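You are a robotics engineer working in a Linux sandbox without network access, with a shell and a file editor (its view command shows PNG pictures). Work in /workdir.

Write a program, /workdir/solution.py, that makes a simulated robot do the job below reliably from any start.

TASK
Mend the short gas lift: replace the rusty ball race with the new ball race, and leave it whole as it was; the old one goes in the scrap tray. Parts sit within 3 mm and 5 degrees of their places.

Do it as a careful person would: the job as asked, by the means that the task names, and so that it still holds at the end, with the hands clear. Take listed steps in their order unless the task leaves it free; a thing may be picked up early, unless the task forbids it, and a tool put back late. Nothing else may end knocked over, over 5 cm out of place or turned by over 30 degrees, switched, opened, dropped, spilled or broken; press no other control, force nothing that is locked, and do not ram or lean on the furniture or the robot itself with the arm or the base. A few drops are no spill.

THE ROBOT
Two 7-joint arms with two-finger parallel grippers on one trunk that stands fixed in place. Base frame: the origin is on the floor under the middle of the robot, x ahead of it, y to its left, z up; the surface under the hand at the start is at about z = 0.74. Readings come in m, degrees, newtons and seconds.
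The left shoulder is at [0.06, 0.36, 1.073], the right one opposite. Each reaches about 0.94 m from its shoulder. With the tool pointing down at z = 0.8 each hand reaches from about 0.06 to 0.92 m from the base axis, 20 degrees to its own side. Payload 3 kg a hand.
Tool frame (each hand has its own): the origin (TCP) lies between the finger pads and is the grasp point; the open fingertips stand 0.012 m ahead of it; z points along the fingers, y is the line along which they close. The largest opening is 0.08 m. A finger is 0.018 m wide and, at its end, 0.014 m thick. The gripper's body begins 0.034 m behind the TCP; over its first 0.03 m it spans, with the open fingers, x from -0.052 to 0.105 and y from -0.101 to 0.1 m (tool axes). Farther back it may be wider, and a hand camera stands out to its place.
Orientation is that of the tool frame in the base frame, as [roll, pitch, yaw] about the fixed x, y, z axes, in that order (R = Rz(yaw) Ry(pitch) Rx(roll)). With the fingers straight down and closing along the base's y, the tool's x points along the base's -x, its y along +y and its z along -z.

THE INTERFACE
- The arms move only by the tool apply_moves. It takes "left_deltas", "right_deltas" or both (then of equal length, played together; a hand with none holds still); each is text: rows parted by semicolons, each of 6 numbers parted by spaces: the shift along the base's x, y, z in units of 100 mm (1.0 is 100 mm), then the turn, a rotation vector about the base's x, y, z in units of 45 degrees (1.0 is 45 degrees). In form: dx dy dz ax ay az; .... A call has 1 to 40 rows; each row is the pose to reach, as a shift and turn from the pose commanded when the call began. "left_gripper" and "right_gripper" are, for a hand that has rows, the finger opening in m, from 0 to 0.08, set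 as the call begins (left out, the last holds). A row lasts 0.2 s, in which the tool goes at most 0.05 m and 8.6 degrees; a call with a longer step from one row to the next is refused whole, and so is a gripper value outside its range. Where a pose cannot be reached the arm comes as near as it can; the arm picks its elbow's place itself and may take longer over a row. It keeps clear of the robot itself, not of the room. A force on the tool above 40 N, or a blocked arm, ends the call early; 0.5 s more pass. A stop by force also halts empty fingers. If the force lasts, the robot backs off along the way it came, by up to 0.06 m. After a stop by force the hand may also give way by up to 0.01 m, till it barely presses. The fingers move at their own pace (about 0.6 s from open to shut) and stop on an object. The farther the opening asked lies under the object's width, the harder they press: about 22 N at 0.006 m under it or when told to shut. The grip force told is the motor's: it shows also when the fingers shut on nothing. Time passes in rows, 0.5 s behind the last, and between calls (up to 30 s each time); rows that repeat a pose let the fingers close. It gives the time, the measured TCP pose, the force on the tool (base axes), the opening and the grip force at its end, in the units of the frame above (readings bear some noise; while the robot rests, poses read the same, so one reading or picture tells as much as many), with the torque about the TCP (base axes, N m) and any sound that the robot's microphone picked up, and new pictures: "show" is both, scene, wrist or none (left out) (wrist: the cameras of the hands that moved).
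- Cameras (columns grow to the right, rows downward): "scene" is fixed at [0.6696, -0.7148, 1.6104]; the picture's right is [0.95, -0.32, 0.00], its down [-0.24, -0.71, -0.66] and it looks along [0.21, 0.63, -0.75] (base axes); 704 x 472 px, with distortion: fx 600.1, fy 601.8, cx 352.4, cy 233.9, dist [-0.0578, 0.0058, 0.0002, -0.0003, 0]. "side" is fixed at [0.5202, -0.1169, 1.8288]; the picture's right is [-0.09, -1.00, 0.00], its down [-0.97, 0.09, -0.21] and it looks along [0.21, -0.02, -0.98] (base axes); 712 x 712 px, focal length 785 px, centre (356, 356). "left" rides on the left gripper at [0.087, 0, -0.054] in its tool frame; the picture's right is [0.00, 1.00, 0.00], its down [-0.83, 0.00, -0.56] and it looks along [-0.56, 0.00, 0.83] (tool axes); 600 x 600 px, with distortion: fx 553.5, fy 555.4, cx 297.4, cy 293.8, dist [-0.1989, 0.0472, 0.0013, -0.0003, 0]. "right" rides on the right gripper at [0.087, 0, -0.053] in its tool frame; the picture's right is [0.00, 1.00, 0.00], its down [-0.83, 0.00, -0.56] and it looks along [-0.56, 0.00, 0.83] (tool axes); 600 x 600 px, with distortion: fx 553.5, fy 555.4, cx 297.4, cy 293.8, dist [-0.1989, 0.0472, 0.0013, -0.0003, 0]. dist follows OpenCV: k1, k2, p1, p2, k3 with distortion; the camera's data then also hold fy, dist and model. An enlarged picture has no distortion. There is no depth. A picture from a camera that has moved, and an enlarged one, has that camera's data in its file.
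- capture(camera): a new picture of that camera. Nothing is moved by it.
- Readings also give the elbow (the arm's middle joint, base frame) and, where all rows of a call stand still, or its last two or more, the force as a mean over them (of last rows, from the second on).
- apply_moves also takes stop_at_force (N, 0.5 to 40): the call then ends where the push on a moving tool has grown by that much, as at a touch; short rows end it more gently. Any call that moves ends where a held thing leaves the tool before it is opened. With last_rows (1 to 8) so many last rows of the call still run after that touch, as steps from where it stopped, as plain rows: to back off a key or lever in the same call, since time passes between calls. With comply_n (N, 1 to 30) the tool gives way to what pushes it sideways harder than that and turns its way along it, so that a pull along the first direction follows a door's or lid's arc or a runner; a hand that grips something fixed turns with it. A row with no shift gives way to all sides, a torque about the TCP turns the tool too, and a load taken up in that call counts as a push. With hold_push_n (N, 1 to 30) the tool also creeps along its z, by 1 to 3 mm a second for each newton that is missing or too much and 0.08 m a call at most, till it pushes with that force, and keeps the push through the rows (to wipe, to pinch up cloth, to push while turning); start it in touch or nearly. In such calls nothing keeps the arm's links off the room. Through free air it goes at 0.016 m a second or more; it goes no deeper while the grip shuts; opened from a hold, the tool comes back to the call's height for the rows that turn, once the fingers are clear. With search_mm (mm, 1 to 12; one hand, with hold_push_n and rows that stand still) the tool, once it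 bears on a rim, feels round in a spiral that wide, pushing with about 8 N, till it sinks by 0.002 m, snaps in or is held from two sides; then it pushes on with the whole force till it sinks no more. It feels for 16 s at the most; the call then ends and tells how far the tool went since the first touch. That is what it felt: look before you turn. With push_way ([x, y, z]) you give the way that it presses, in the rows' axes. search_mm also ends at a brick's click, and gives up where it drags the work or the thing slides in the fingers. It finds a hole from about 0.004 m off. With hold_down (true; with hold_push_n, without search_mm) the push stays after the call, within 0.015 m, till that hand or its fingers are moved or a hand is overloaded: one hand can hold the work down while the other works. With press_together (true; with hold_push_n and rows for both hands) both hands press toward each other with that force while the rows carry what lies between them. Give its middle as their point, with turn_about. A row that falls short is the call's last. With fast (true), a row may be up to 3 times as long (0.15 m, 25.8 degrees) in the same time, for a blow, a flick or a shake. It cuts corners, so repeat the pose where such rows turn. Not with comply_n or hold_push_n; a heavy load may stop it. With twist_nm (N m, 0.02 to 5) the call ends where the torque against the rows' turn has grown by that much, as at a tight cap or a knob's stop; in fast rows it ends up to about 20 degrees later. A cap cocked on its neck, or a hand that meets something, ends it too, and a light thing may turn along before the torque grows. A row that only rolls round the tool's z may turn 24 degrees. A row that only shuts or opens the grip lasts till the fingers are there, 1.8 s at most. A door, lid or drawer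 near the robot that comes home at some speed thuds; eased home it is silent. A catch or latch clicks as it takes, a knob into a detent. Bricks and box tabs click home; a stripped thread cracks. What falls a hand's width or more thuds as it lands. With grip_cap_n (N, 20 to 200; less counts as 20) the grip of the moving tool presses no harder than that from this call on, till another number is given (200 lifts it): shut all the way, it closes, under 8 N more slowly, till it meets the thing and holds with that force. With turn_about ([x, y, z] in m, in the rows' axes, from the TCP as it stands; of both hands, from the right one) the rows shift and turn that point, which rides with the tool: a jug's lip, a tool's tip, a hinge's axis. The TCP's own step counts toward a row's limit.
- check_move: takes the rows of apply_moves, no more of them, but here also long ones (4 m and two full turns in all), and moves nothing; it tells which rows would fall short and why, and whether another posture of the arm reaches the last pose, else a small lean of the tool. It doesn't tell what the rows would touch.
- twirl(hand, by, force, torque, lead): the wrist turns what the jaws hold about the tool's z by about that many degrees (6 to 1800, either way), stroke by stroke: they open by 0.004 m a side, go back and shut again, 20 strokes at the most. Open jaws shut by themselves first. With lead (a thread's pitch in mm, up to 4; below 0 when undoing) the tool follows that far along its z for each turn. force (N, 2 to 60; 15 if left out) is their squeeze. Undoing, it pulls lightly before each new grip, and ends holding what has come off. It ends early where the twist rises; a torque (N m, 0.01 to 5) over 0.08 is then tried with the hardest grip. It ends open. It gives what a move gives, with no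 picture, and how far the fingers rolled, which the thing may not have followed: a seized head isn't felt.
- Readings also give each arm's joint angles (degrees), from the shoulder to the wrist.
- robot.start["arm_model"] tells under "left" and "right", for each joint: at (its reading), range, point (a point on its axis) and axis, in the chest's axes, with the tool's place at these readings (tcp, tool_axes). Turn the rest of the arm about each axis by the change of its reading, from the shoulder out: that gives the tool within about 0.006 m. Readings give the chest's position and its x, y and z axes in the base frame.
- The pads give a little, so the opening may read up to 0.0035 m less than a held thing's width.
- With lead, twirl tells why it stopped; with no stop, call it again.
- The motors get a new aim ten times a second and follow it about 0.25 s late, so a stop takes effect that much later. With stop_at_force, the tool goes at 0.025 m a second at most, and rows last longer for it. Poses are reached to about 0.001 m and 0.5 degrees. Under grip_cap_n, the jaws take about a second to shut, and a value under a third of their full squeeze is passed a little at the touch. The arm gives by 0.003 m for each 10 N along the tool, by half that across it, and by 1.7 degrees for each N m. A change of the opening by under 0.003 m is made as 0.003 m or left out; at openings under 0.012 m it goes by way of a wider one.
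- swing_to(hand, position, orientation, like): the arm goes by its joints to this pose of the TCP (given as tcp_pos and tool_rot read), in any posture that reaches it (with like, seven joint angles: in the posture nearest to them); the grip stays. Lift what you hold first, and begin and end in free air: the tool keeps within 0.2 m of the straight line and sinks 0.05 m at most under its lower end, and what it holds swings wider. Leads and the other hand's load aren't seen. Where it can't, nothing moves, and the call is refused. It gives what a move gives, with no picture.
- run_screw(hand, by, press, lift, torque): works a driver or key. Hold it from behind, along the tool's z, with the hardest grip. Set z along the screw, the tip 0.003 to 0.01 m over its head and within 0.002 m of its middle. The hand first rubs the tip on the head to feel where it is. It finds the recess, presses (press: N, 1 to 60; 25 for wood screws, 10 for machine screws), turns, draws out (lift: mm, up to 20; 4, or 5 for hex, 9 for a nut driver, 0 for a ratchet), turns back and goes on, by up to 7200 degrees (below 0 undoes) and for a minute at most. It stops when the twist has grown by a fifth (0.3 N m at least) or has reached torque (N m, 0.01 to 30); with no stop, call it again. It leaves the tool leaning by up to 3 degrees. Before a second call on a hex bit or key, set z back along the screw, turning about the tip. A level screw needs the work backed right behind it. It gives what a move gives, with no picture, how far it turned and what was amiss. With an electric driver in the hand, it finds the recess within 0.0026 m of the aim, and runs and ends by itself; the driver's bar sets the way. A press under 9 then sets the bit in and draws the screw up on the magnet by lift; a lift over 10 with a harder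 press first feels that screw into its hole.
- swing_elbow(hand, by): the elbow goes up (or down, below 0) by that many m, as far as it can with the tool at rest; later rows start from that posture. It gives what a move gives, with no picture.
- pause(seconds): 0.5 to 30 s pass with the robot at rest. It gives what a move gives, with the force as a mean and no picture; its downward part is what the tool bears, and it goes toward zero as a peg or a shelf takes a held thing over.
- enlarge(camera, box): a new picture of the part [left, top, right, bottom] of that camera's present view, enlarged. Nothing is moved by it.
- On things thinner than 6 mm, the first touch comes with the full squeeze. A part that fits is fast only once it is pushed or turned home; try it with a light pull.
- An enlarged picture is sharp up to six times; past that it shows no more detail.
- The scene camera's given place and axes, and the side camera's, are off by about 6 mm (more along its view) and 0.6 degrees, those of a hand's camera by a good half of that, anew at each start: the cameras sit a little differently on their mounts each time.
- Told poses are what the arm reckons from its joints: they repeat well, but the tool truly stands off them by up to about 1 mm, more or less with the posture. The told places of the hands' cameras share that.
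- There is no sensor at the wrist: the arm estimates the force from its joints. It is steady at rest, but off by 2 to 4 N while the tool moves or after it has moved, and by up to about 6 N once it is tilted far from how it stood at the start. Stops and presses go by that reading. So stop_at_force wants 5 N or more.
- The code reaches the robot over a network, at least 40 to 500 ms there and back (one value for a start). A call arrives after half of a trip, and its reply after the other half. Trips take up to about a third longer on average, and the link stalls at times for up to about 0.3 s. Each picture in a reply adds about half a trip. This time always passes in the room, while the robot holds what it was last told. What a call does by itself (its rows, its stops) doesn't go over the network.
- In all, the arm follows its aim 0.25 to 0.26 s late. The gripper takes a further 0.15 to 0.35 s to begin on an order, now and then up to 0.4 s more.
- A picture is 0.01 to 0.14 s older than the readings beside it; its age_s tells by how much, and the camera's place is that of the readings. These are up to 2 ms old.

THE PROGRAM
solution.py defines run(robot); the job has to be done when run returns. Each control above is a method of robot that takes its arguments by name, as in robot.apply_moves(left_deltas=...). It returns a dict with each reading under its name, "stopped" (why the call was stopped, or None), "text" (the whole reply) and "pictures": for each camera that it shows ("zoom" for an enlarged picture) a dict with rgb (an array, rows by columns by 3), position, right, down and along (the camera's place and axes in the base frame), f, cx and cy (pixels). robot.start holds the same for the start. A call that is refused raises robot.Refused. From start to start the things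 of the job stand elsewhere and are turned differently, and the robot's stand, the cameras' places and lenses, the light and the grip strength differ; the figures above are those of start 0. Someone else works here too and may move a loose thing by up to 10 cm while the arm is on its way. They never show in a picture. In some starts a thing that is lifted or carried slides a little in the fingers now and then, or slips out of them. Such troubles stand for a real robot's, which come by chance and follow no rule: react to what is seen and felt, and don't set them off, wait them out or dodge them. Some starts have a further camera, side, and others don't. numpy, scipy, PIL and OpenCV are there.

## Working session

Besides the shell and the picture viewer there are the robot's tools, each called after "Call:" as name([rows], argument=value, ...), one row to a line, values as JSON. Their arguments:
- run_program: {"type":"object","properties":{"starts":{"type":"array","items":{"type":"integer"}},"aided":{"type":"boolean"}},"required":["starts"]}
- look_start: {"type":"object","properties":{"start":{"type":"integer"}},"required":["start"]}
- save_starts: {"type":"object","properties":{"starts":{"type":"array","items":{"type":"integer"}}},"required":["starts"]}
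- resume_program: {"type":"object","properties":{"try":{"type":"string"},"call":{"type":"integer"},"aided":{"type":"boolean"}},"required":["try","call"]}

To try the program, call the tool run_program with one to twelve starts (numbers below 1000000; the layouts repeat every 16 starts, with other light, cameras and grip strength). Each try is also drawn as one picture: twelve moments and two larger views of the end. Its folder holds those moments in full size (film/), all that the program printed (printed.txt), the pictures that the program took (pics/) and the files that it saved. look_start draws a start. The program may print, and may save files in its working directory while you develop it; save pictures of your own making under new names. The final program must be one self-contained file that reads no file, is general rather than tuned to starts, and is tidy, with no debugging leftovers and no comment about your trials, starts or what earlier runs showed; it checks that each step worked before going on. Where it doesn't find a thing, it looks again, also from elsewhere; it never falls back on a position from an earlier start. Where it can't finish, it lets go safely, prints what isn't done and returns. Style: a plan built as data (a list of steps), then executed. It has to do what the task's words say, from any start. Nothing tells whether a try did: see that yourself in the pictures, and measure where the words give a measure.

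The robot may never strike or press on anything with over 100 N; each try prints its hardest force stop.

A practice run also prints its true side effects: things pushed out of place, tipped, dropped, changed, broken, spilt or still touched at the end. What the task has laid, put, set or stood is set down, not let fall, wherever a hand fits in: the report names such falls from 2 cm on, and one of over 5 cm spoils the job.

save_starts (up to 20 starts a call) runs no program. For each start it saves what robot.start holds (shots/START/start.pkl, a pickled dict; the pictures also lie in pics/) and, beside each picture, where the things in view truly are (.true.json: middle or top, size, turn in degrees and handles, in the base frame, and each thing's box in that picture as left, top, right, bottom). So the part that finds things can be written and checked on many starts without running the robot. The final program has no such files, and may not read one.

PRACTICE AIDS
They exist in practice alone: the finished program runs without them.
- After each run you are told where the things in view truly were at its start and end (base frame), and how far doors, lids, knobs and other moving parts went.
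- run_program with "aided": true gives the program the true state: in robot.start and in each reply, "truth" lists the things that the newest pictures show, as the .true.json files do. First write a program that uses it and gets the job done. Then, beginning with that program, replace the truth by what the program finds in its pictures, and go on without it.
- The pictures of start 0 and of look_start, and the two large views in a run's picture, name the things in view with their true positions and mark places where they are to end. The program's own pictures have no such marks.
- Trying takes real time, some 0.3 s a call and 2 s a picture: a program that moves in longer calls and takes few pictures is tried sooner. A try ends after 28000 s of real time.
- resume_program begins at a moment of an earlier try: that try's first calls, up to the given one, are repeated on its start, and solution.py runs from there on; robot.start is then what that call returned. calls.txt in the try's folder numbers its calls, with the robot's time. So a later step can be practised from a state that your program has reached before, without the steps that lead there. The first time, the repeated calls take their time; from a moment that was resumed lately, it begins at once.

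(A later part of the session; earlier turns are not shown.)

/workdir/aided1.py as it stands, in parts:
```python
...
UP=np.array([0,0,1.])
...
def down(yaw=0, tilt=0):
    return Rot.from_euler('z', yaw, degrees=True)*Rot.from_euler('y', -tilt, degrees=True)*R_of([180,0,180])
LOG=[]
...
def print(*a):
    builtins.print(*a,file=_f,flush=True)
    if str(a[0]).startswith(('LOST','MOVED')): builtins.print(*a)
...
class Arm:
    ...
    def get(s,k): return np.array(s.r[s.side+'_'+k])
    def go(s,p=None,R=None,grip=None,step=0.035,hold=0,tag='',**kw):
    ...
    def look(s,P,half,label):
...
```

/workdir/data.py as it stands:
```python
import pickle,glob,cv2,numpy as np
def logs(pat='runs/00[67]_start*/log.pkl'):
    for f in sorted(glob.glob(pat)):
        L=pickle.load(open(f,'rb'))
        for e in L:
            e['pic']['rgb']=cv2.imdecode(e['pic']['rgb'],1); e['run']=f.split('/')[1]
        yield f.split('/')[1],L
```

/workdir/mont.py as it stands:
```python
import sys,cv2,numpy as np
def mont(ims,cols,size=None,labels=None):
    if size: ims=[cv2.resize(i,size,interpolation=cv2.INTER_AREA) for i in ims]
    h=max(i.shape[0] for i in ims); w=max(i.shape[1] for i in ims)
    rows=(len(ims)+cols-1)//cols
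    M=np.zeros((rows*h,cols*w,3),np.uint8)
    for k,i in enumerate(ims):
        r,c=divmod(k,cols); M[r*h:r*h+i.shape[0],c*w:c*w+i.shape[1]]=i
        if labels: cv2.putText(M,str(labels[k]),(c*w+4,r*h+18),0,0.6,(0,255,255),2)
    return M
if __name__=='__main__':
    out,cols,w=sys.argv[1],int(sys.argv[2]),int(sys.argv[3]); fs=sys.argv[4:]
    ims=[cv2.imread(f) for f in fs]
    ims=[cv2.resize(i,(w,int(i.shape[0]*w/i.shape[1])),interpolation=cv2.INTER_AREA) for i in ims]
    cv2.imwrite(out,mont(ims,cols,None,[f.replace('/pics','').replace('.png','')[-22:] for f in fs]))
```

View /workdir/v/a.png

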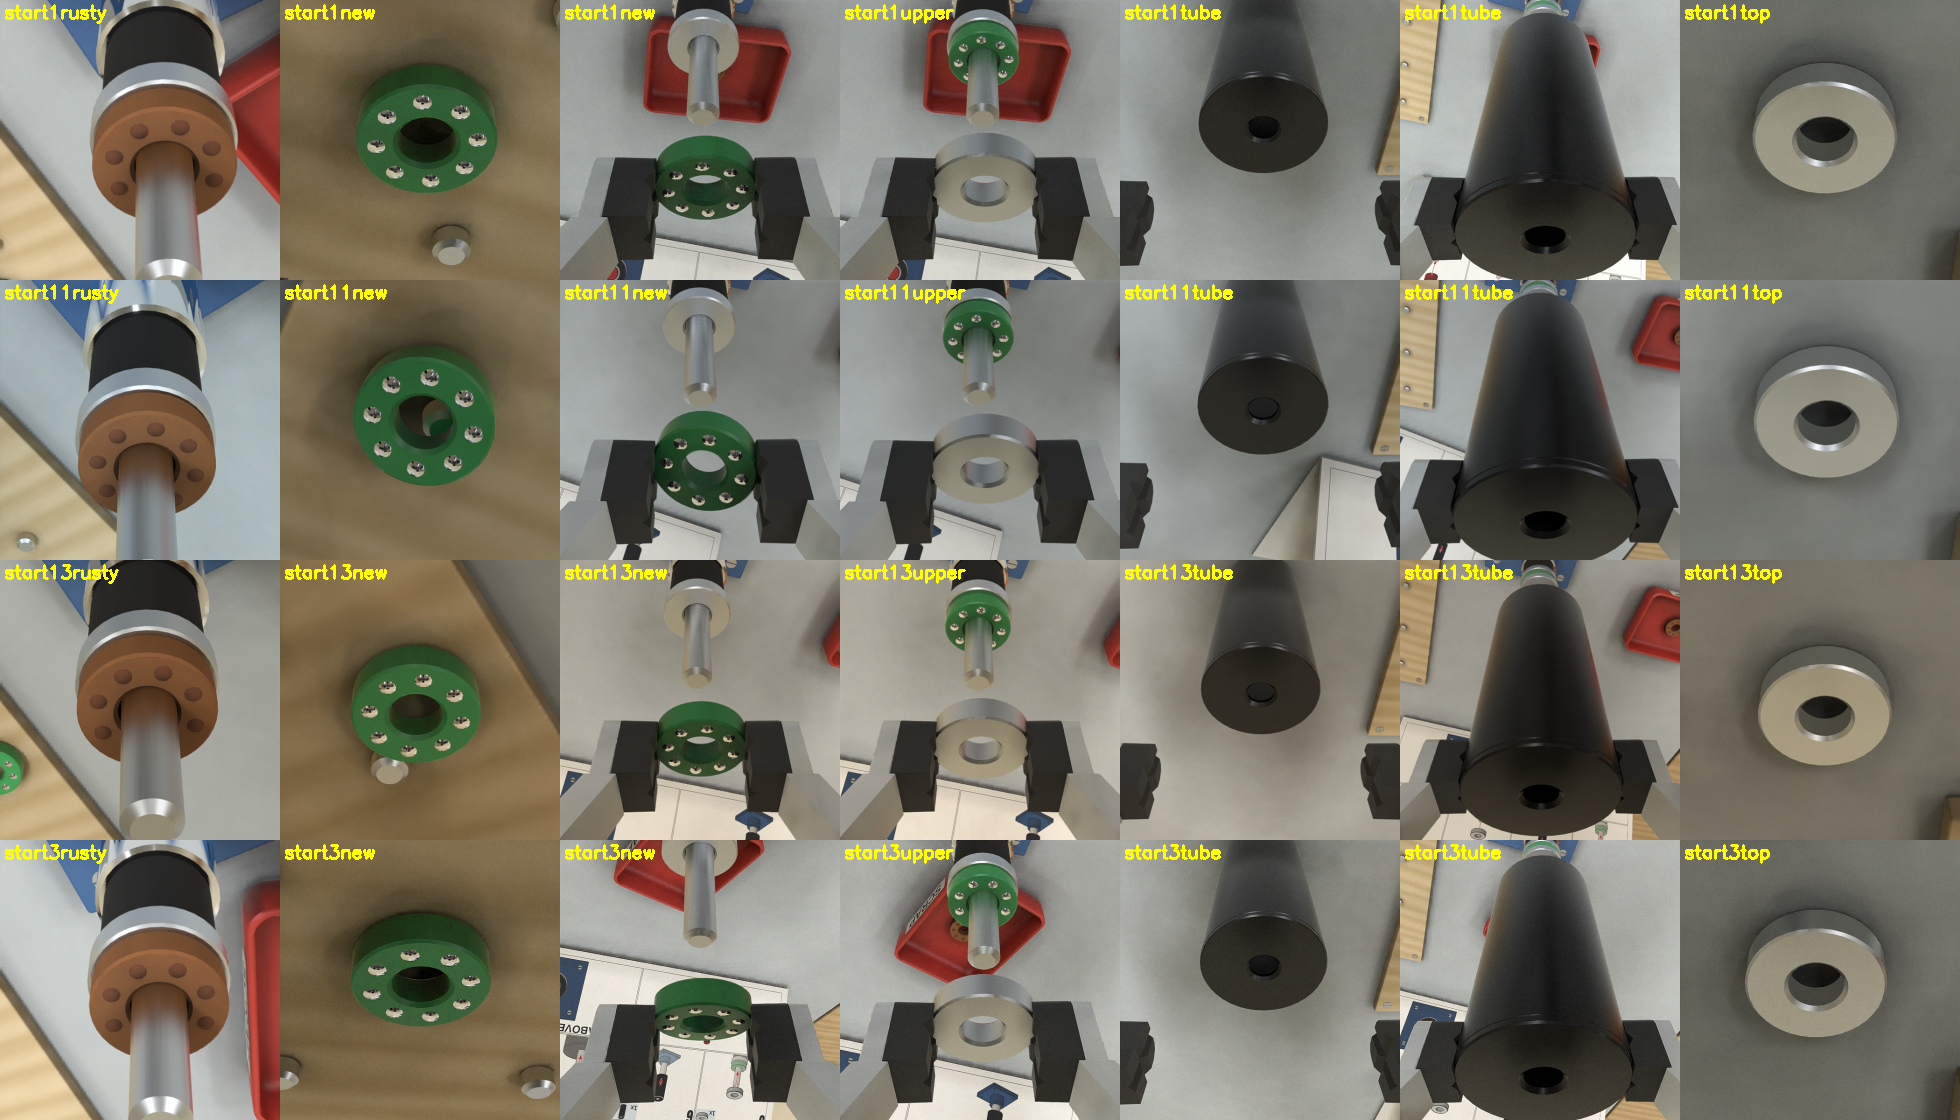

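```bash
cd /workdir; sed -n '1,/^def thing/p' aided1.py | head -n -1 > solution.py; cat >> solution.py <<'E'
def run(robot):
    R=Arm(robot,'right'); L=Arm(robot,'left')
    g=np.array([o['centre'] for o in robot.start['truth'] if o['name']=='outer tube'][0])*[1,1,0]
    def snap(a,box,label):
        r=robot.enlarge(camera=a.side,box=box)
        pic=dict(r['pictures']['zoom']); pic['rgb']=cv2.imencode('.png',pic['rgb'])[1]
        LOG.append(dict(label=label,side=a.side,pic=pic,truth=r['truth'],tcp=a.get('tcp_pos'),rot=a.get('tool_rot'),w=float(a.get('grip_width')),t=a.r['t'],q=a.get('joint angles')))
    L.go(L.home,down(0)); R.go(R.home,down(0))
    for a in (R,L):
        s=1 if a is L else -1
        for k,w in enumerate((0.08,0.04,0.02)):
            a.go([0.56,g[1]+s*(0.02+0.13*k),1.08],down(0),grip=w,hold=2)
            snap(a,[0,0,600,600],('survey',w))
            if w==0.08: snap(a,[0,390,200,590],('fl',w)); snap(a,[400,390,600,590],('fr',w))
            else: snap(a,[110,220,490,600],('f',w))
        for yaw in (-50,0,50):
            a.go(g+[0,0,0.975],down(yaw-s*20,10),grip=0.04,hold=1); a.look(g+UP*0.92,0.03,('cap',yaw))
        a.go(a.home,down(0))
    pickle.dump(LOG,open('log.pkl','wb'))
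E
```

```text
(no output)
```

Call:
run_program(starts=[6,7,9,10,12,14,15,16], aided=true)

```text
start 6: the program ran to its end; ended at 46 s after 36 calls; force stops 0; side effects: none; picture: runs/008_start6/film.png
truly, at the start (base frame, m): ball race middle [0.764, -0.176, 0.752], turned -168.0 degrees; outer tube middle [0.665, -0.025, 0.852], turned -90.0 degrees; thrust washer middle [0.665, -0.025, 0.908], turned -90.0 degrees; retaining cap middle [0.665, -0.025, 0.92], turned -90.0 degrees; scrap tray top [0.725, 0.175, 0.744], turned -90.0 degrees; scrap tray middle [0.725, 0.175, 0.753], turned -90.0 degrees
truly, at the end (base frame, m): ball race middle [0.764, -0.176, 0.752], turned -168.0 degrees; outer tube middle [0.665, -0.025, 0.852], turned -90.0 degrees; thrust washer middle [0.665, -0.025, 0.908], turned -90.0 degrees; retaining cap middle [0.665, -0.025, 0.92], turned -90.0 degrees; scrap tray top [0.725, 0.175, 0.744], turned -90.0 degrees

start 7: the program ran to its end; ended at 46 s after 36 calls; force stops 0; side effects: none; picture: runs/008_start7/film.png
truly, at the start (base frame, m): ball race middle [0.726, -0.222, 0.752], turned 147.0 degrees; outer tube middle [0.665, -0.075, 0.852], turned -90.0 degrees; thrust washer middle [0.665, -0.075, 0.908], turned -90.0 degrees; retaining cap middle [0.665, -0.075, 0.92], turned -90.0 degrees; scrap tray top [0.725, 0.125, 0.744], turned -90.0 degrees
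truly, at the end (base frame, m): ball race middle [0.726, -0.222, 0.752], turned 147.0 degrees; outer tube middle [0.665, -0.075, 0.852], turned -90.0 degrees; thrust washer middle [0.665, -0.075, 0.908], turned -90.0 degrees; retaining cap middle [0.665, -0.075, 0.92], turned -90.0 degrees; scrap tray top [0.725, 0.125, 0.744], turned -90.0 degrees

start 9: the program ran to its end; ended at 42 s after 36 calls; force stops 0; side effects: none; picture: runs/008_start9/film.png
truly, at the start (base frame, m): ball race middle [0.865, -0.133, 0.752], turned -21.0 degrees; outer tube middle [0.665, 0.025, 0.852], turned -90.0 degrees; thrust washer middle [0.665, 0.025, 0.908], turned -90.0 degrees; retaining cap middle [0.665, 0.025, 0.92], turned -90.0 degrees; scrap tray top [0.725, 0.225, 0.744], turned -90.0 degrees; scrap tray middle [0.725, 0.225, 0.753], turned -90.0 degrees
truly, at the end (base frame, m): ball race middle [0.865, -0.133, 0.752], turned -21.0 degrees; outer tube middle [0.665, 0.025, 0.852], turned -90.0 degrees; thrust washer middle [0.665, 0.025, 0.908], turned -90.0 degrees; retaining cap middle [0.665, 0.025, 0.92], turned -90.0 degrees; scrap tray top [0.725, 0.225, 0.744], turned -90.0 degrees

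start 10: the program ran to its end; ended at 46 s after 36 calls; force stops 0; side effects: none; picture: runs/008_start10/film.png
truly, at the start (base frame, m): ball race middle [0.747, -0.281, 0.752], turned 67.0 degrees; outer tube middle [0.665, -0.125, 0.852], turned -90.0 degrees; thrust washer middle [0.665, -0.125, 0.908], turned -90.0 degrees; retaining cap middle [0.665, -0.125, 0.92], turned -90.0 degrees; scrap tray top [0.725, 0.075, 0.744], turned -90.0 degrees; scrap tray middle [0.725, 0.075, 0.753], turned -90.0 degrees
truly, at the end (base frame, m): ball race middle [0.747, -0.281, 0.752], turned 67.0 degrees; outer tube middle [0.665, -0.125, 0.852], turned -90.0 degrees; thrust washer middle [0.665, -0.125, 0.908], turned -90.0 degrees; retaining cap middle [0.665, -0.125, 0.92], turned -90.0 degrees; scrap tray top [0.725, 0.075, 0.744], turned -90.0 degrees

start 12: the program ran to its end; ended at 48 s after 36 calls; force stops 0; side effects: none; picture: runs/008_start12/film.png
truly, at the start (base frame, m): ball race middle [0.856, -0.182, 0.752], turned 88.0 degrees; outer tube middle [0.665, -0.025, 0.852], turned -90.0 degrees; thrust washer middle [0.665, -0.025, 0.908], turned -90.0 degrees; retaining cap middle [0.665, -0.025, 0.92], turned -90.0 degrees; scrap tray top [0.725, 0.175, 0.744], turned -90.0 degrees; scrap tray middle [0.725, 0.175, 0.753], turned -90.0 degrees
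truly, at the end (base frame, m): ball race middle [0.856, -0.182, 0.752], turned 88.0 degrees; outer tube middle [0.665, -0.025, 0.852], turned -90.0 degrees; thrust washer middle [0.665, -0.025, 0.908], turned -90.0 degrees; retaining cap middle [0.665, -0.025, 0.92], turned -90.0 degrees; scrap tray top [0.725, 0.175, 0.744], turned -90.0 degrees

start 14: the program ran to its end; ended at 51 s after 36 calls; force stops 0; side effects: none; picture: runs/008_start14/film.png
truly, at the start (base frame, m): ball race middle [0.773, -0.195, 0.752], turned -112.0 degrees; outer tube middle [0.665, -0.025, 0.852], turned -90.0 degrees; thrust washer middle [0.665, -0.025, 0.908], turned -90.0 degrees; retaining cap middle [0.665, -0.025, 0.92], turned -90.0 degrees; scrap tray top [0.725, 0.175, 0.744], turned -90.0 degrees
truly, at the end (base frame, m): ball race middle [0.773, -0.195, 0.752], turned -112.0 degrees; outer tube middle [0.665, -0.025, 0.852], turned -90.0 degrees; thrust washer middle [0.665, -0.025, 0.908], turned -90.0 degrees; retaining cap middle [0.665, -0.025, 0.92], turned -90.0 degrees; scrap tray top [0.725, 0.175, 0.744], turned -90.0 degrees

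start 15: the program ran to its end; ended at 57 s after 36 calls; force stops 0; side effects: none; picture: runs/008_start15/film.png
truly, at the start (base frame, m): ball race middle [0.867, -0.19, 0.752], turned -77.0 degrees; outer tube middle [0.665, -0.025, 0.852], turned -90.0 degrees; thrust washer middle [0.665, -0.025, 0.908], turned -90.0 degrees; retaining cap middle [0.665, -0.025, 0.92], turned -90.0 degrees; scrap tray top [0.725, 0.175, 0.744], turned -90.0 degrees; scrap tray middle [0.725, 0.175, 0.753], turned -90.0 degrees
truly, at the end (base frame, m): ball race middle [0.867, -0.19, 0.752], turned -77.0 degrees; outer tube middle [0.665, -0.025, 0.852], turned -90.0 degrees; thrust washer middle [0.665, -0.025, 0.908], turned -90.0 degrees; retaining cap middle [0.665, -0.025, 0.92], turned -90.0 degrees; scrap tray top [0.725, 0.175, 0.744], turned -90.0 degrees

start 16: the program ran to its end; ended at 42 s after 36 calls; force stops 0; side effects: none; picture: runs/008_start16/film.png
truly, at the start (base frame, m): ball race middle [0.882, -0.292, 0.752], turned 151.0 degrees; outer tube middle [0.665, -0.125, 0.852], turned -90.0 degrees; thrust washer middle [0.665, -0.125, 0.908], turned -90.0 degrees; retaining cap middle [0.665, -0.125, 0.92], turned -90.0 degrees; scrap tray top [0.725, 0.075, 0.744], turned -90.0 degrees
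truly, at the end (base frame, m): ball race middle [0.882, -0.292, 0.752], turned 151.0 degrees; outer tube middle [0.665, -0.125, 0.852], turned -90.0 degrees; thrust washer middle [0.665, -0.125, 0.908], turned -90.0 degrees; retaining cap middle [0.665, -0.125, 0.92], turned -90.0 degrees; scrap tray top [0.725, 0.075, 0.744], turned -90.0 degrees
```

```bash
cd /workdir; python3 - <<'E'
from data import *
from mont import mont
run,L=next(logs('runs/008_start6/log.pkl'))
ims=[]
for e in L:
    if e['side']=='right' and e['label'][0] in('fl','fr','f'):
        im=e['pic']['rgb'][:,:,::-1]; im=(255*(im/255.)**0.6).astype(np.uint8)
        if e['label'][0]=='f': im=im[200:]
        ims.append(im); print(e['label'],e['w'],{k:v for k,v in e['pic'].items() if k!='rgb'})
cv2.imwrite('v/a.png',np.vstack([np.hstack(ims[:2]),np.hstack(ims[2:])]))
E
```

```text
('fl', 0.08) 0.08 {'position': array([ 0.4729, -0.0441,  1.1336]), 'right': array([2.3e-03, 1.0e+00, 4.0e-04]), 'down': array([ 0.8284, -0.0022,  0.5601]), 'along': array([ 0.5601, -0.001 , -0.8284]), 'f': 1390.5, 'cx': 847.6, 'cy': -241.9, 'age_s': 0.049}
('fr', 0.08) 0.08 {'position': array([ 0.4729, -0.0441,  1.1336]), 'right': array([2.3e-03, 1.0e+00, 3.0e-04]), 'down': array([ 0.8284, -0.002 ,  0.56  ]), 'along': array([ 0.56  , -0.001 , -0.8284]), 'f': 1378.6, 'cx': -258.9, 'cy': -239.0, 'age_s': 0.039}
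('f', 0.04) 0.04 {'position': array([ 0.4728, -0.1745,  1.1336]), 'right': array([-6.0e-04,  1.0e+00,  3.7e-03]), 'down': array([ 0.8278, -0.0016,  0.561 ]), 'along': array([ 0.561 ,  0.0034, -0.8278]), 'f': 798.1, 'cx': 295.4, 'cy': 113.7, 'age_s': 0.056}
('f', 0.02) 0.02 {'position': array([ 0.4733, -0.3045,  1.1343]), 'right': array([-9.e-04,  1.e+00,  4.e-03]), 'down': array([ 0.8279, -0.0015,  0.5609]), 'along': array([ 0.5609,  0.0038, -0.8279]), 'f': 798.1, 'cx': 295.4, 'cy': 113.7, 'age_s': 0.04}
```

View /workdir/v/a.png

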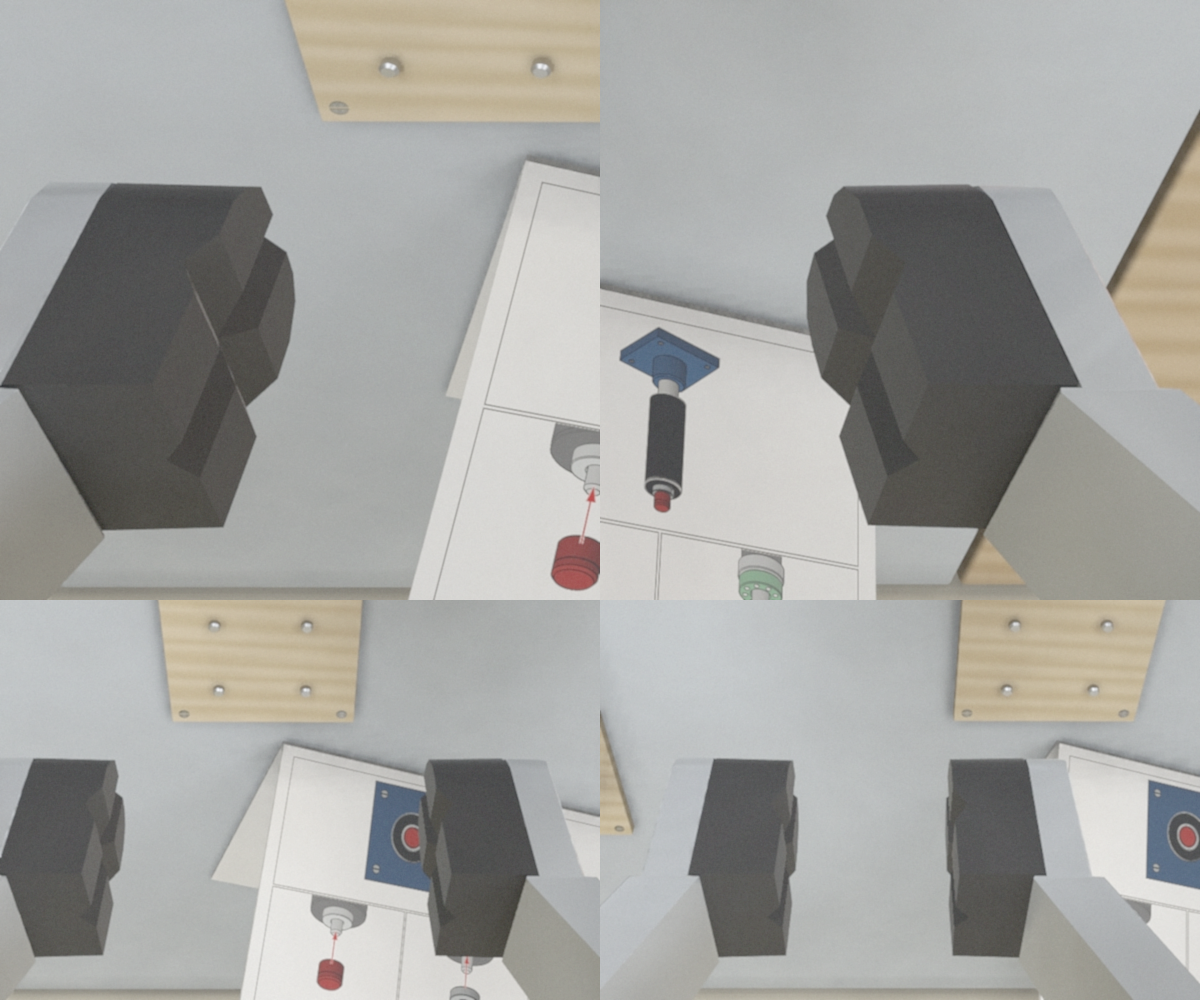

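```bash
cd /workdir; cat > vis.py <<'E'
import cv2
import numpy as np
from scipy.spatial.transform import Rotation

UP = np.array([0.0, 0.0, 1.0])


def unit(v):
    return v / np.maximum(np.linalg.norm(v, axis=-1, keepdims=True), 1e-12)


class View:
    """A picture together with the camera that took it."""

    def __init__(self, picture, shift=0.0):
        self.rgb = np.ascontiguousarray(picture["rgb"])
        self.eye = np.array(picture["position"], float) + shift
        self.axes = np.array([picture[k] for k in ("right", "down", "along")], float)
        self.focal = np.array([picture["f"], picture.get("fy", picture["f"])], float)
        self.centre = np.array([picture["cx"], picture["cy"]], float)
        self.dist = np.array(picture.get("dist", np.zeros(5)), float)
        self.fields = {}

    def pixels(self, points):
        local = (points - self.eye) @ self.axes.T
        flat = local[..., :2] / np.maximum(local[..., 2:], 1e-3)
        if self.dist.any():
            k1, k2, p1, p2, k3 = self.dist
            x, y = flat[..., :1], flat[..., 1:]
            r2 = np.minimum(x * x + y * y, 1.2)
            flat = flat * (1 + r2 * (k1 + r2 * (k2 + r2 * k3)) + 2 * (p1 * y + p2 * x)) + r2 * [p2, p1]
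        return flat * self.focal + self.centre

    def edges(self, blur):
        """Thin edges as doubled-angle vectors, spread over blur pixels."""
        if not self.fields:
            image = cv2.GaussianBlur(np.sqrt(self.rgb.astype(np.float32) + 4), (0, 0), 1.1)
            gx, gy = (cv2.Sobel(image, cv2.CV_32F, k, 1 - k) for k in (1, 0))
            way = np.dstack([(gx * gx - gy * gy).sum(2), 2 * (gx * gy).sum(2)])
            power = np.linalg.norm(way, axis=2)
            angle = np.arctan2(way[..., 1], way[..., 0]) / 2
            rows, columns = np.indices(power.shape, dtype=np.float32)
            ridge = np.ones(power.shape, bool)
            for sign in (-1, 1):
                ridge &= power >= cv2.remap(power, columns + sign * np.cos(angle), rows + sign * np.sin(angle), cv2.INTER_LINEAR)
            self.fields[0] = way * (ridge / (power + NOISE * np.median(power) + 1e-3))[..., None]
        if blur not in self.fields:
            self.fields[blur] = cv2.GaussianBlur(self.fields[0], (0, 0), blur) * blur * 2.5
        return self.fields[blur]

    def match(self, points, tangents, weights, blur):
        """How well each outline lies on the picture's edges, from about 0 to 1."""
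        at = self.pixels(points)
        way = unit(self.pixels(points + 1e-4 * tangents) - at)
        found = cv2.remap(self.edges(blur), at.astype(np.float32), None, cv2.INTER_LINEAR)
        along = found[..., 0] * (way[..., 1] ** 2 - way[..., 0] ** 2) - 2 * found[..., 1] * way[..., 0] * way[..., 1]
        return (np.minimum(along, 1.0) * weights).sum(1) / np.maximum(weights.sum(1), 1e-9)

NOISE=15

def best_fit(view, outline, start, spread, tries=400):
    """Anneal the parameters of outline() about start; returns them and their match."""
    random = np.random.default_rng(0)
    start, spread = np.array(start, float), np.array(spread, float)
    points, _, weights = outline(np.vstack([start, start + 0.01 * np.diag(spread)]))
    at = view.pixels(points[:, weights[0] > 0])
    motion = (100 * (at[1:] - at[0])).reshape(len(start), -1)
    pull = motion @ motion.T / at.shape[1]
    reach = np.sqrt(pull.diagonal().max())
    ladder = [b for b in (24, 16, 10, 6, 4) if b < reach / 2.5] + [2.5, 1.6, 1.2, 1.2, 1.2]
    crowd = random.uniform(-1, 1, (3 * tries, len(start)))
    for blur, step in zip(ladder, ladder[:-3] + [0.8, 0.4, 0.2]):
        for _ in range(2):
            score = view.match(*outline(start + crowd * spread), blur)
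            order = np.argsort(-score)
            best, match = crowd[order[0]], score[order[0]]
            keep = crowd[order[:tries // 16]]
            shape = np.linalg.cholesky(np.linalg.inv(pull / (0.6 * step) ** 2 + 9 * np.eye(len(start))))
            fresh = np.repeat(keep, 15, 0) + random.normal(size=(15 * len(keep), len(start))) @ shape.T
            crowd = np.clip(np.vstack([keep, fresh]), -1.3, 1.3)
    return start + best * spread, float(match)


class Shape:
    """A body of revolution; its profile (mm) runs from the top's middle outward, down and back in."""

    def __init__(self, profile, bore=0.0, walls=True):
        profile = np.array(profile, float) / 1000
        self.bore = bore / 1000
        self.radius, self.height = profile[:, 0].max(), np.ptp(profile[:, 1])
        self.profile = profile
        sides = unit(np.diff(profile, axis=0))
        normals = np.c_[-sides[:, 1], sides[:, 0]]
        rows = []
        for k, (r, z) in enumerate(profile[1:-1]):
            count = int(np.clip(r * 3000, 16, 44))
            for angle in (np.arange(count) + 0.5) * 2 * np.pi / count:
                rows.append([r, z, np.cos(angle), np.sin(angle), *normals[k], *normals[k + 1]])
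        self.rims = np.array(rows).T
        wall = profile[profile[:, 0] == self.radius, 1]
        self.wall = np.linspace(wall.min(), wall.max(), int(np.clip(np.ptp(wall) * 600, 3, 14)) + 2)[1:-1]

    def outline(self, eye, middles, axes):
        """Points, tangents and visibility of the edges, for many poses at once."""
        sight = eye - middles
        high = (sight * axes).sum(1, keepdims=True)
        toward = sight - high * axes + 1e-9
        far = np.linalg.norm(toward, axis=1, keepdims=True)
        frames = np.stack([toward / far, np.cross(axes, toward / far), axes], 1)
        r, z, c, s, nr1, nz1, nr2, nz2 = self.rims
        out, rise = far * c - r, high - z
        seen = (nr1 * out + nz1 * rise > 0) | (nr2 * out + nz2 * rise > 0)
        depth = np.maximum((np.sign(high) * (self.height / 2 - 0.001) - z) / rise, 0)
        seen &= (r > self.bore + 0.002) | (depth == 0) | (np.hypot(r * c + depth * (far - r * c), r * s * (1 - depth)) < self.bore + 1e-4)
        points = [np.c_[r * c, r * s, z] @ frames]
        tangents = [np.c_[-s, c, 0 * z] @ frames]
        weights = [seen]
        graze = np.minimum(self.radius / far, 1)
        for sign in (-1, 1):
            foot = self.radius * (graze * frames[:, 0] + sign * np.sqrt(1 - graze ** 2) * frames[:, 1])
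            points.append(foot[:, None] + self.wall[:, None] * axes[:, None])
            tangents.append(np.repeat(axes[:, None], len(self.wall), 1))
            weights.append(np.repeat(graze < 0.6, len(self.wall), 1))
        return np.hstack(points) + middles[:, None], np.hstack(tangents), np.hstack(weights).astype(float)


def ring(radius, height, edge, bore, mouth):
    h = height / 2
    return Shape([(bore, -h + mouth), (bore, h - mouth), (bore + mouth, h), (radius - edge, h), (radius, h - edge), (radius, -h + edge),
                  (radius - edge, -h), (bore + mouth, -h), (bore, -h + mouth), (bore, h - mouth)], bore)


def locate(view, shape, middle, axis=UP, shift=(0.004, 0.004, 0.004), lean=0.0):
    """Fit a shape near a guess; returns its middle, its axis and the match."""
    side = unit(np.cross(axis, [0.3, 0.9, 0.1]))
    sides = np.array([side, np.cross(axis, side)])

    def pose(p):
        return p[..., :3], unit(axis + p[..., 3:] @ sides)

    found, match = best_fit(view, lambda p: shape.outline(view.eye, *pose(p)), [*middle, 0, 0], [*shift, lean, lean])
    return (*pose(found), match)
E
cat > dbg.py <<'E'
from vis import *
def draw(view,pts,w,col=(0,255,0),im=None):
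    if im is None: im=(255*(view.rgb[:,:,::-1]/255.)**0.7).astype(np.uint8).copy()
    for (u,v),k in zip(view.pixels(pts),w):
        if k>0: cv2.circle(im,(int(round(u*4)),int(round(v*4))),5,col,-1,cv2.LINE_AA,2)
    return im
def drawfit(view,shape,m,a,im=None):
    p,t,w=shape.outline(view.eye,m[None],a[None]); return draw(view,p[0],w[0],im=im)
E
cat > t1.py <<'E'
from data import *
from dbg import *
from mont import mont
import time
from scipy.optimize import minimize
W=ring(13.5,7,0.7,5.4,0.9); G=ring(13,8,0.5,5.4,0.9)
C=Shape([(0,7.5),(9.5,7.5),(11,6),(11,-7.2),(10.7,-7.5),(6,-7.5),(5,-6.5),(5,3)],5)
T=Shape([(5.5,49),(5.5,52),(6.5,53),(24.5,53),(25,52.5),(25,-52.5),(24.5,-53),(22,-53)],5.5)
ROD=Shape([(0,0),(3.5,0),(5,-1.5),(5,-10)])
ims=[]
run,L=next(logs('runs/007_start3/log.pkl'))
for e in L:
    k=e['label']
    if k in[('near','top',False),('near','new',False),('near','cap',False),('near','tube',False),('held3','upper',True)]:
        v=View(e['pic']); sh={'top':W,'upper':W,'new':G,'cap':C,'tube':T}[k[1]]
        m=e['P'].copy()
        if k[1]=='tube': m[2]-=0.053
        if k[0]=='held3': m=e['tcp']-[0,0,0.01]
        t=time.time(); m2,a,s=locate(v,sh,m,shift=(0.007,)*3); print(k,(m2-m)*1000,s,time.time()-t)
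        im=drawfit(v,sh,m2,a)
        if k[0]=='held3':
            m=np.array([0.665,0.075,0.924]); m2,a,s=locate(v,ROD,m,shift=(0.007,)*3); print('rod',(m2-m)*1000,s); im=drawfit(v,ROD,m2,a,im)
        ims.append(im[100:500,100:500] if k[0]!='held3' else im[150:550,100:500])
f=v.edges(1.2); ims.append(cv2.cvtColor((np.linalg.norm(f,axis=2)*200).clip(0,255).astype(np.uint8),cv2.COLOR_GRAY2BGR)[150:550,100:500])
cv2.imwrite('v/a.png',mont([cv2.resize(i,(600,600),interpolation=cv2.INTER_CUBIC) for i in ims],3))
E
python3 t1.py
```

```text
('near', 'new', False) [-0.2783423   0.84294276 -1.61195271] 0.6196237044651931 0.32965779304504395
('held3', 'upper', True) [-3.26686814 -0.01633285  1.24386171] 0.43902123220335226 0.26474928855895996
rod [-2.4590476   0.51484637 -0.11988205] 0.6756833384099501
('near', 'tube', False) [-1.1332439   0.96118693 -1.00042525] 0.6141885955887613 0.24201035499572754
('near', 'top', False) [-2.30963790e+00  1.85454331e-03  2.01451244e+00] 0.5988249484110959 0.314359188079834
('near', 'cap', False) [-0.9183186   0.7848714   0.17635134] 0.6806209101857965 0.2646913528442383
```

View /workdir/v/a.png

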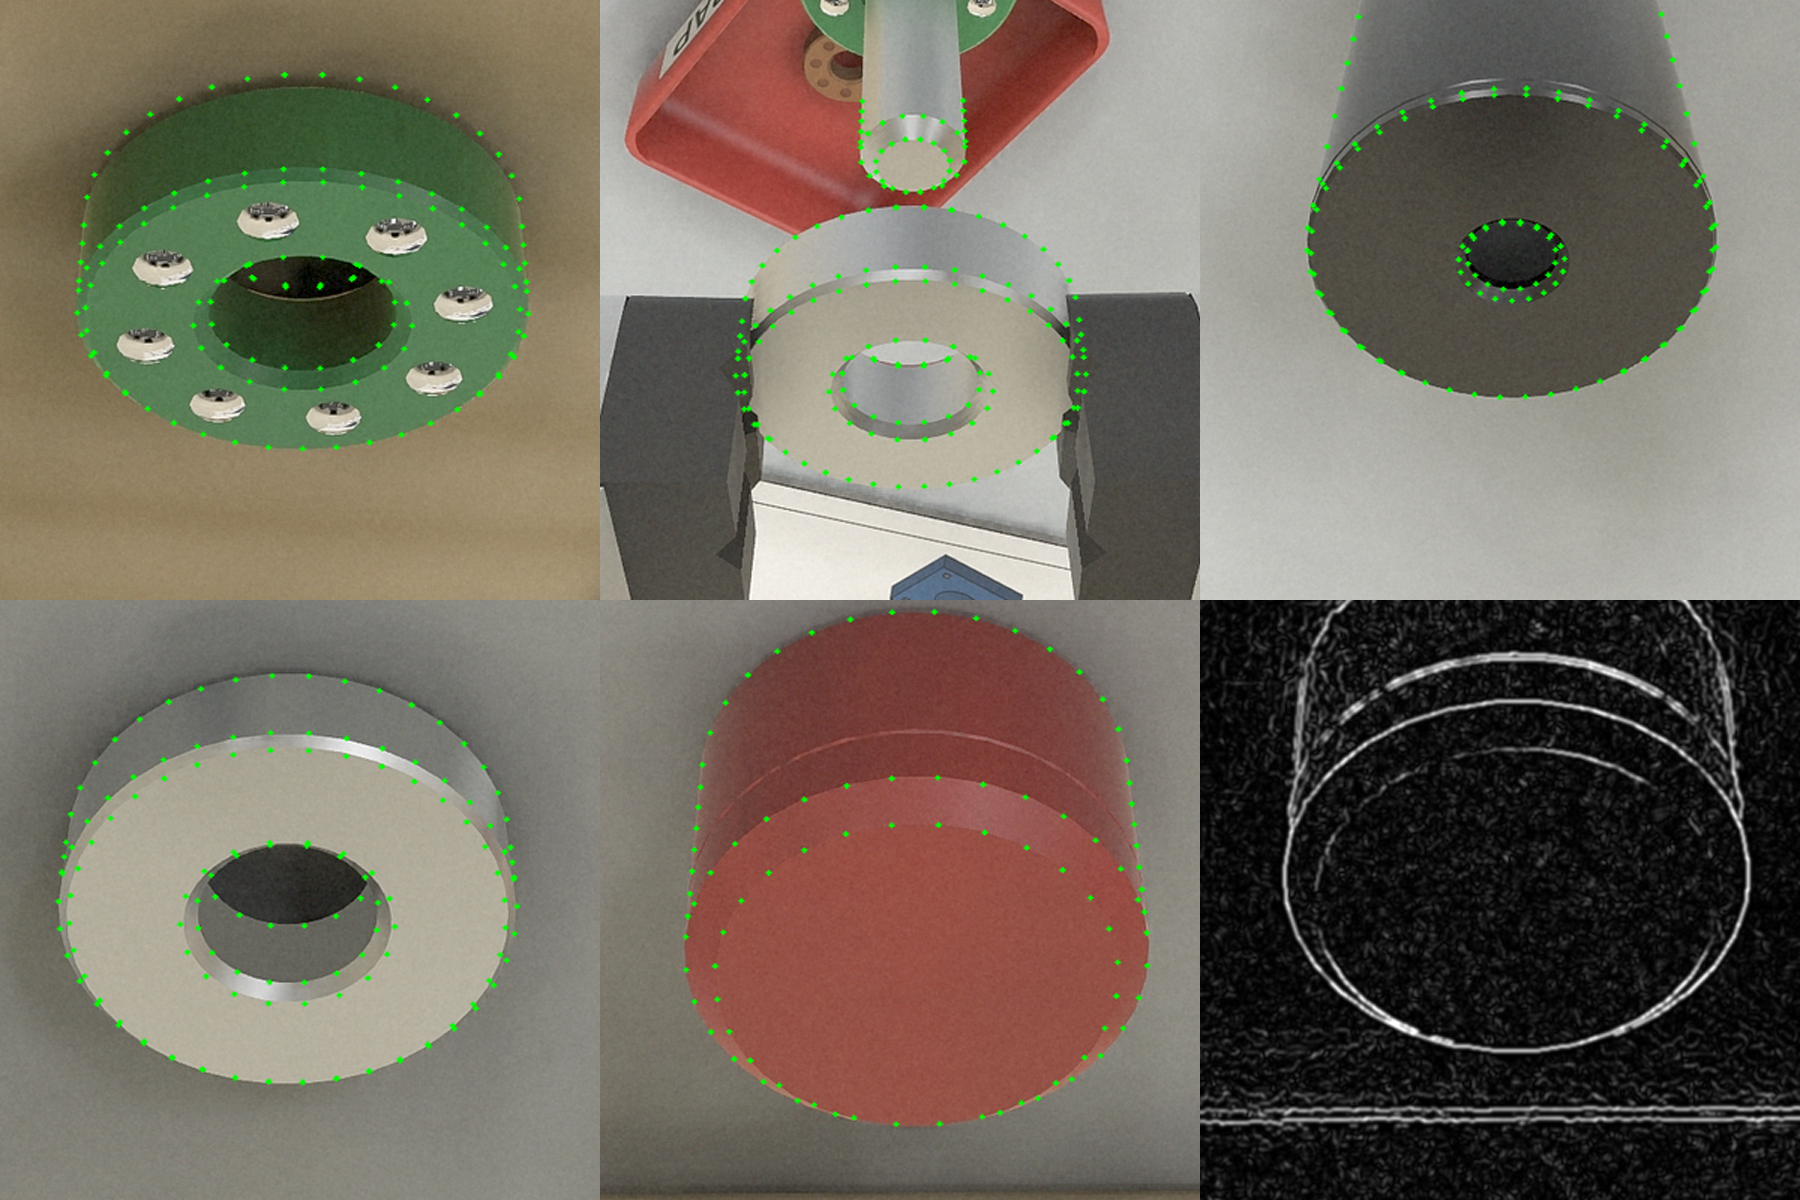

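```bash
cd /workdir; cat > t2.py <<'E'
from data import *
from dbg import *
from scipy.optimize import minimize
np.set_printoptions(suppress=True,precision=2,linewidth=150)
mk={'top':(lambda d:ring(13.5,*d),[6.9,0.6,5.4,0.8]),
    'new':(lambda d:ring(13,*d),[7,0.5,5.4,0.9]),
    'cap':(lambda d:Shape([(0,d[0]/2),(11-d[1],d[0]/2),(11,d[0]/2-d[2]),(11,-d[0]/2+.3),(10.7,-d[0]/2),(6,-d[0]/2)],5),[15,1.5,1.5]),
    'tube':(lambda d:Shape([(d[0],49),(d[0],53-d[1]),(d[0]+d[1],53),(25-d[2],53),(25,53-d[2]),(25,53-d[3]),(24.5,52.5-d[3]),(22,52.5-d[3])],5.5),[5.8,1,0.5,105]),
    'rod':(lambda d:Shape([(0,0),(5-d[0],0),(5,-d[1]),(5,-10)]),[1.5,1.5])}
res={k:[] for k in mk}
for run,L in logs():
  for e in L:
    k=e['label']
    if k[0]=='near' and (not k[2] or k[1]=='upper') and not(run[-2:]=='11' and k[1]=='new'):
        name={'upper':'top'}.get(k[1],k[1]); m=e['P'].copy()
        if k[2]: name='rod'; m[2]=0.924
        if name=='tube': m[2]-=0.053
        f,d0=mk[name]; v=View(e['pic'])
        m,a,s=locate(v,f(d0),m,shift=(0.007,)*3)
        if s<0.3: continue
        ray=unit(m-v.eye); B=np.array([v.axes[0],unit(np.cross(ray,v.axes[0])),ray*8])/1000
        x=np.r_[0,0,0,d0]
        for blur in (2.5,1.3):
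            def cost(x): return -v.match(*f(x[3:]).outline(v.eye,(m+x[:3]@B)[None],UP[None]),blur)[0]
            r=minimize(cost,x,method='Nelder-Mead',options=dict(initial_simplex=x+np.vstack([0*x,0.06*blur*np.eye(len(x))]),maxfev=500,xatol=0.003)); x=r.x
        res[name].append(np.r_[x[3:],-r.fun])
for k,r in res.items(): print(k,len(r),np.median(r,0),np.std(r,0))
E
time python3 t2.py
cat > t3.py <<'E'
from data import *
from dbg import *
from scipy.optimize import least_squares
from scipy.ndimage import map_coordinates,gaussian_filter
np.set_printoptions(suppress=True,precision=2,linewidth=150)
# corner model: (x, y beyond w/2, z) mm
def toolview(e):
    R=Rotation.from_euler('xyz',e['rot'],degrees=True).as_matrix(); p=dict(e['pic'])
    p['position']=(p['position']-e['tcp'])@R
    for k in('right','down','along'): p[k]=p[k]@R
    return View(p)
runs=list(logs('runs/008_*/log.pkl'))
L=dict(runs)['008_start6']; E={e['label'][0]:e for e in L if e['side']=='right' and e['label'][1]==0.08}
fl=[(111,184),(262,187),(3,385),(19,387),(104,530),(223,526),(256,436)]
fr=[(383,186),(243,187),(478,386),(461,388),(384,528),(268,524),(240,436)]
vl,vr=toolview(E['fl']),toolview(E['fr'])
print(vl.eye,vl.axes)
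e2=[e for e in L if e['side']=='right' and e['label']==('f',0.02)][0]; v2=toolview(e2)
f2=[(113,359),(193,360),(89,475),(102,475),(119,557),(186,556),(191,510)]
for a,b,c in zip(fl,fr,f2):
    def res(x):
        return np.r_[vl.pixels(np.array([x[0],-0.04-x[1]+x[3],x[2]]))-a,vr.pixels(np.array([x[0],0.04+x[1]+x[3],x[2]]))-b,v2.pixels(np.array([x[0],-0.01-x[1]+x[3],x[2]]))-c]
    r=least_squares(res,[0,0,0,0],x_scale=1e-3); print(r.x*1000,r.fun)
E
python3 t3.py
```

```text
top 15 [7.04 0.52 5.32 0.8  0.86] [0.02 0.01 0.02 0.01 0.02]
new 7 [7.02 0.54 5.42 0.82 0.77] [0.03 0.01 0.01 0.01 0.05]
cap 7 [14.98  1.49  1.54  0.79] [0.09 0.01 0.02 0.05]
tube 8 [  5.81   1.18   0.04 105.07   0.74] [0.09 0.07 0.14 0.25 0.02]
rod 9 [1.6  1.66 0.71] [0.02 0.03 0.06]
[ 0.09  0.   -0.05] [[ 0.    1.   -0.  ]
 [-0.83  0.   -0.56]
 [-0.56  0.    0.83]]
[ 6.51  9.21 11.31 -2.73] [-0.    1.25  0.   -0.71 -0.   -0.95]
[ 4.15 -0.1  13.02 -2.47] [ 0.    0.29 -0.    0.17 -0.   -0.8 ]
[ 7.25  8.77 -4.46 -2.68] [ 0.    1.83  0.   -0.95 -0.   -1.55]
[ 8.25  7.1  -5.19 -2.68] [-0.    1.56  0.   -1.25 -0.   -0.57]
[-9.81  7.53 -4.51 -2.8 ] [ 0.    0.91  0.   -0.31 -0.   -1.06]
[-10.04  -0.35  -4.15  -2.75] [ 0.    1.24 -0.    0.   -0.   -2.17]
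[-10.5   -0.23   2.37  -2.77] [ 0.    3.12 -0.    0.67 -0.01 -6.6 ]
real	0m26.013s
user	0m26.005s
sys	0m0.268s
```

```bash
cd /workdir; cat > t3.py <<'E'
from data import *
from dbg import *
from scipy.optimize import least_squares
from scipy.ndimage import map_coordinates,gaussian_filter
np.set_printoptions(suppress=True,precision=2,linewidth=150)
def toolpic(e):
    R=Rotation.from_euler('xyz',e['rot'],degrees=True).as_matrix(); p=dict(e['pic'])
    p['position']=(p['position']-e['tcp'])@R
    for k in('right','down','along'): p[k]=p[k]@R
    return p
X=np.array([[7.5,9.2,10.3],[5.2,-0.1,12],[8.3,8.8,-5.4],[8.8,7.2,-5.6],[-8.8,7.5,-5.4],[-9,-0.3,-5.2],[-9,-0.2,1.4]])/1000
SEG=[(0,1),(0,2),(3,4),(4,5),(5,6)]
T=np.linspace(0.15,0.85,7)
def model(X,w):
    P=[];D=[]
    for s in(-1,1):
        Q=(X+[0,w/2,0])*[1,s,1]
        for a,b in SEG: P.append(Q[a]+T[:,None]*(Q[b]-Q[a])); D.append(np.repeat(unit(Q[b]-Q[a])[None],len(T),0))
    return np.vstack(P),np.vstack(D)
cams=[]
for run,L in logs('runs/008_*/log.pkl'):
    for side in('right','left'):
        es=[e for e in L if e['side']==side and e['label'][0] in('f','fl','fr')]
        vs=[(View(toolpic(e)),e['w']) for e in es]
        v,w=vs[2]; P,D=model(X,w)
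        d,s=best_fit(v,lambda p:(P+p[:,None],np.repeat(D[None],len(p),0),np.ones((len(p),len(P)))),[0,0,0],[0.007]*3)
        ref=vs[0][0]
        for v,w in vs: v.eye=ref.eye; v.axes=ref.axes; v.g=gaussian_filter(v.rgb.astype(float).mean(2),1.0)
        cams.append(dict(vs=vs,x=np.r_[d,0,0,0],name=run+side)); print(run,side,d*1000,round(s,2))
def place(P,x): return Rotation.from_rotvec(x[3:]).apply(P)+x[:3]
for rng in (10,5,3,2):
    obs=[]
    for c in cams:
        o=[]
        for v,w in c['vs']:
            P,D=model(X,w); at=v.pixels(place(P,c['x'])); t=unit(v.pixels(place(P+1e-4*D,c['x']))-at); n=t[:,::-1]*[1,-1]
            s=np.arange(-rng,rng+.01,0.1); q=at[:,None]+s[None,:,None]*n[:,None]
            pr=map_coordinates(v.g,[q[...,1],q[...,0]],order=3); g=np.abs(np.gradient(pr,axis=1)); k=g.argmax(1)
            ok=(at>12).all(1)&(at<588).all(1)&(g.max(1)>0.5)&(k>0)&(k<len(s)-1)
            o.append((ok,q[np.arange(len(k)),k],n))
        obs.append(o)
    def res(y):
        Xn=y[:21].reshape(7,3); out=[(Xn-X0).ravel()/0.003]
        for i,(c,o) in enumerate(zip(cams,obs)):
            x=y[21+6*i:27+6*i]; out.append(np.r_[(x[:3]+np.cross(x[3:],[0.087,0,-0.054]))/0.002,x[3:]/0.004])
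            for (v,w),(ok,q,n) in zip(c['vs'],o):
                out.append((((v.pixels(place(model(Xn,w)[0],x))-q)*n).sum(1))[ok]/0.5)
        return np.concatenate(out)
    if rng==10: X0=X.copy()
    r=least_squares(res,np.r_[X.ravel(),np.concatenate([c['x'] for c in cams])],x_scale=1e-3,loss='soft_l1',max_nfev=8)
    X=r.x[:21].reshape(7,3)
    for i,c in enumerate(cams): c['x']=r.x[21+6*i:27+6*i]
    print(rng,np.median(np.abs(r.fun))*0.5)
print(X*1000); A=np.array([c['x'] for c in cams]); print(A[:,:3].mean(0)*1000,A[:,:3].std(0)*1000,np.degrees(A[:,3:].mean(0)),np.degrees(A[:,3:].std(0)))
np.save('padX.npy',X)
E
time python3 t3.py
```

```text
008_start10 right [-1.75 -1.32 -0.4 ] 0.72
008_start10 left [-0.3  -3.04 -2.7 ] 0.69
008_start12 right [-0.47  2.56 -1.89] 0.7
008_start12 left [1.09 3.09 0.15] 0.69
008_start14 right [ 1.91  3.07 -8.05] 0.44
008_start14 left [ 0.98  2.3  -7.74] 0.55
008_start15 right [-0.06  2.27 -6.33] 0.58
008_start15 left [ 6.54  1.96 -3.63] 0.68
008_start16 right [ 0.67 -1.96  1.91] 0.73
008_start16 left [ 2.71 -0.8   7.  ] 0.72
008_start6 right [-0.28 -2.69  0.53] 0.73
008_start6 left [ 5.78  2.06 -6.53] 0.7
008_start7 right [ 0.49 -2.5  -1.64] 0.59
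008_start7 left [ 1.18  2.01 -1.61] 0.68
008_start9 right [-0.33  2.47 -3.95] 0.61
008_start9 left [ 2.88 -1.37 -7.18] 0.55
10 0.7762618660720255
5 0.39468921713795513
3 0.2869966215703428
2 0.2564144181301627
[[ 7.74  9.47  9.4 ]
 [ 5.95  0.99 10.58]
 [ 7.87  9.38 -6.05]
 [12.05  8.   -6.42]
 [-9.03  7.97 -6.42]
 [-9.9   0.08 -5.75]
 [-9.69 -0.08  1.  ]]
[ 0.36  0.63 -0.76] [2.24 2.29 3.95] [ 0.12 -0.02 -0.08] [0.18 0.21 0.17]
real	0m24.011s
user	0m25.621s
sys	0m0.552s
```

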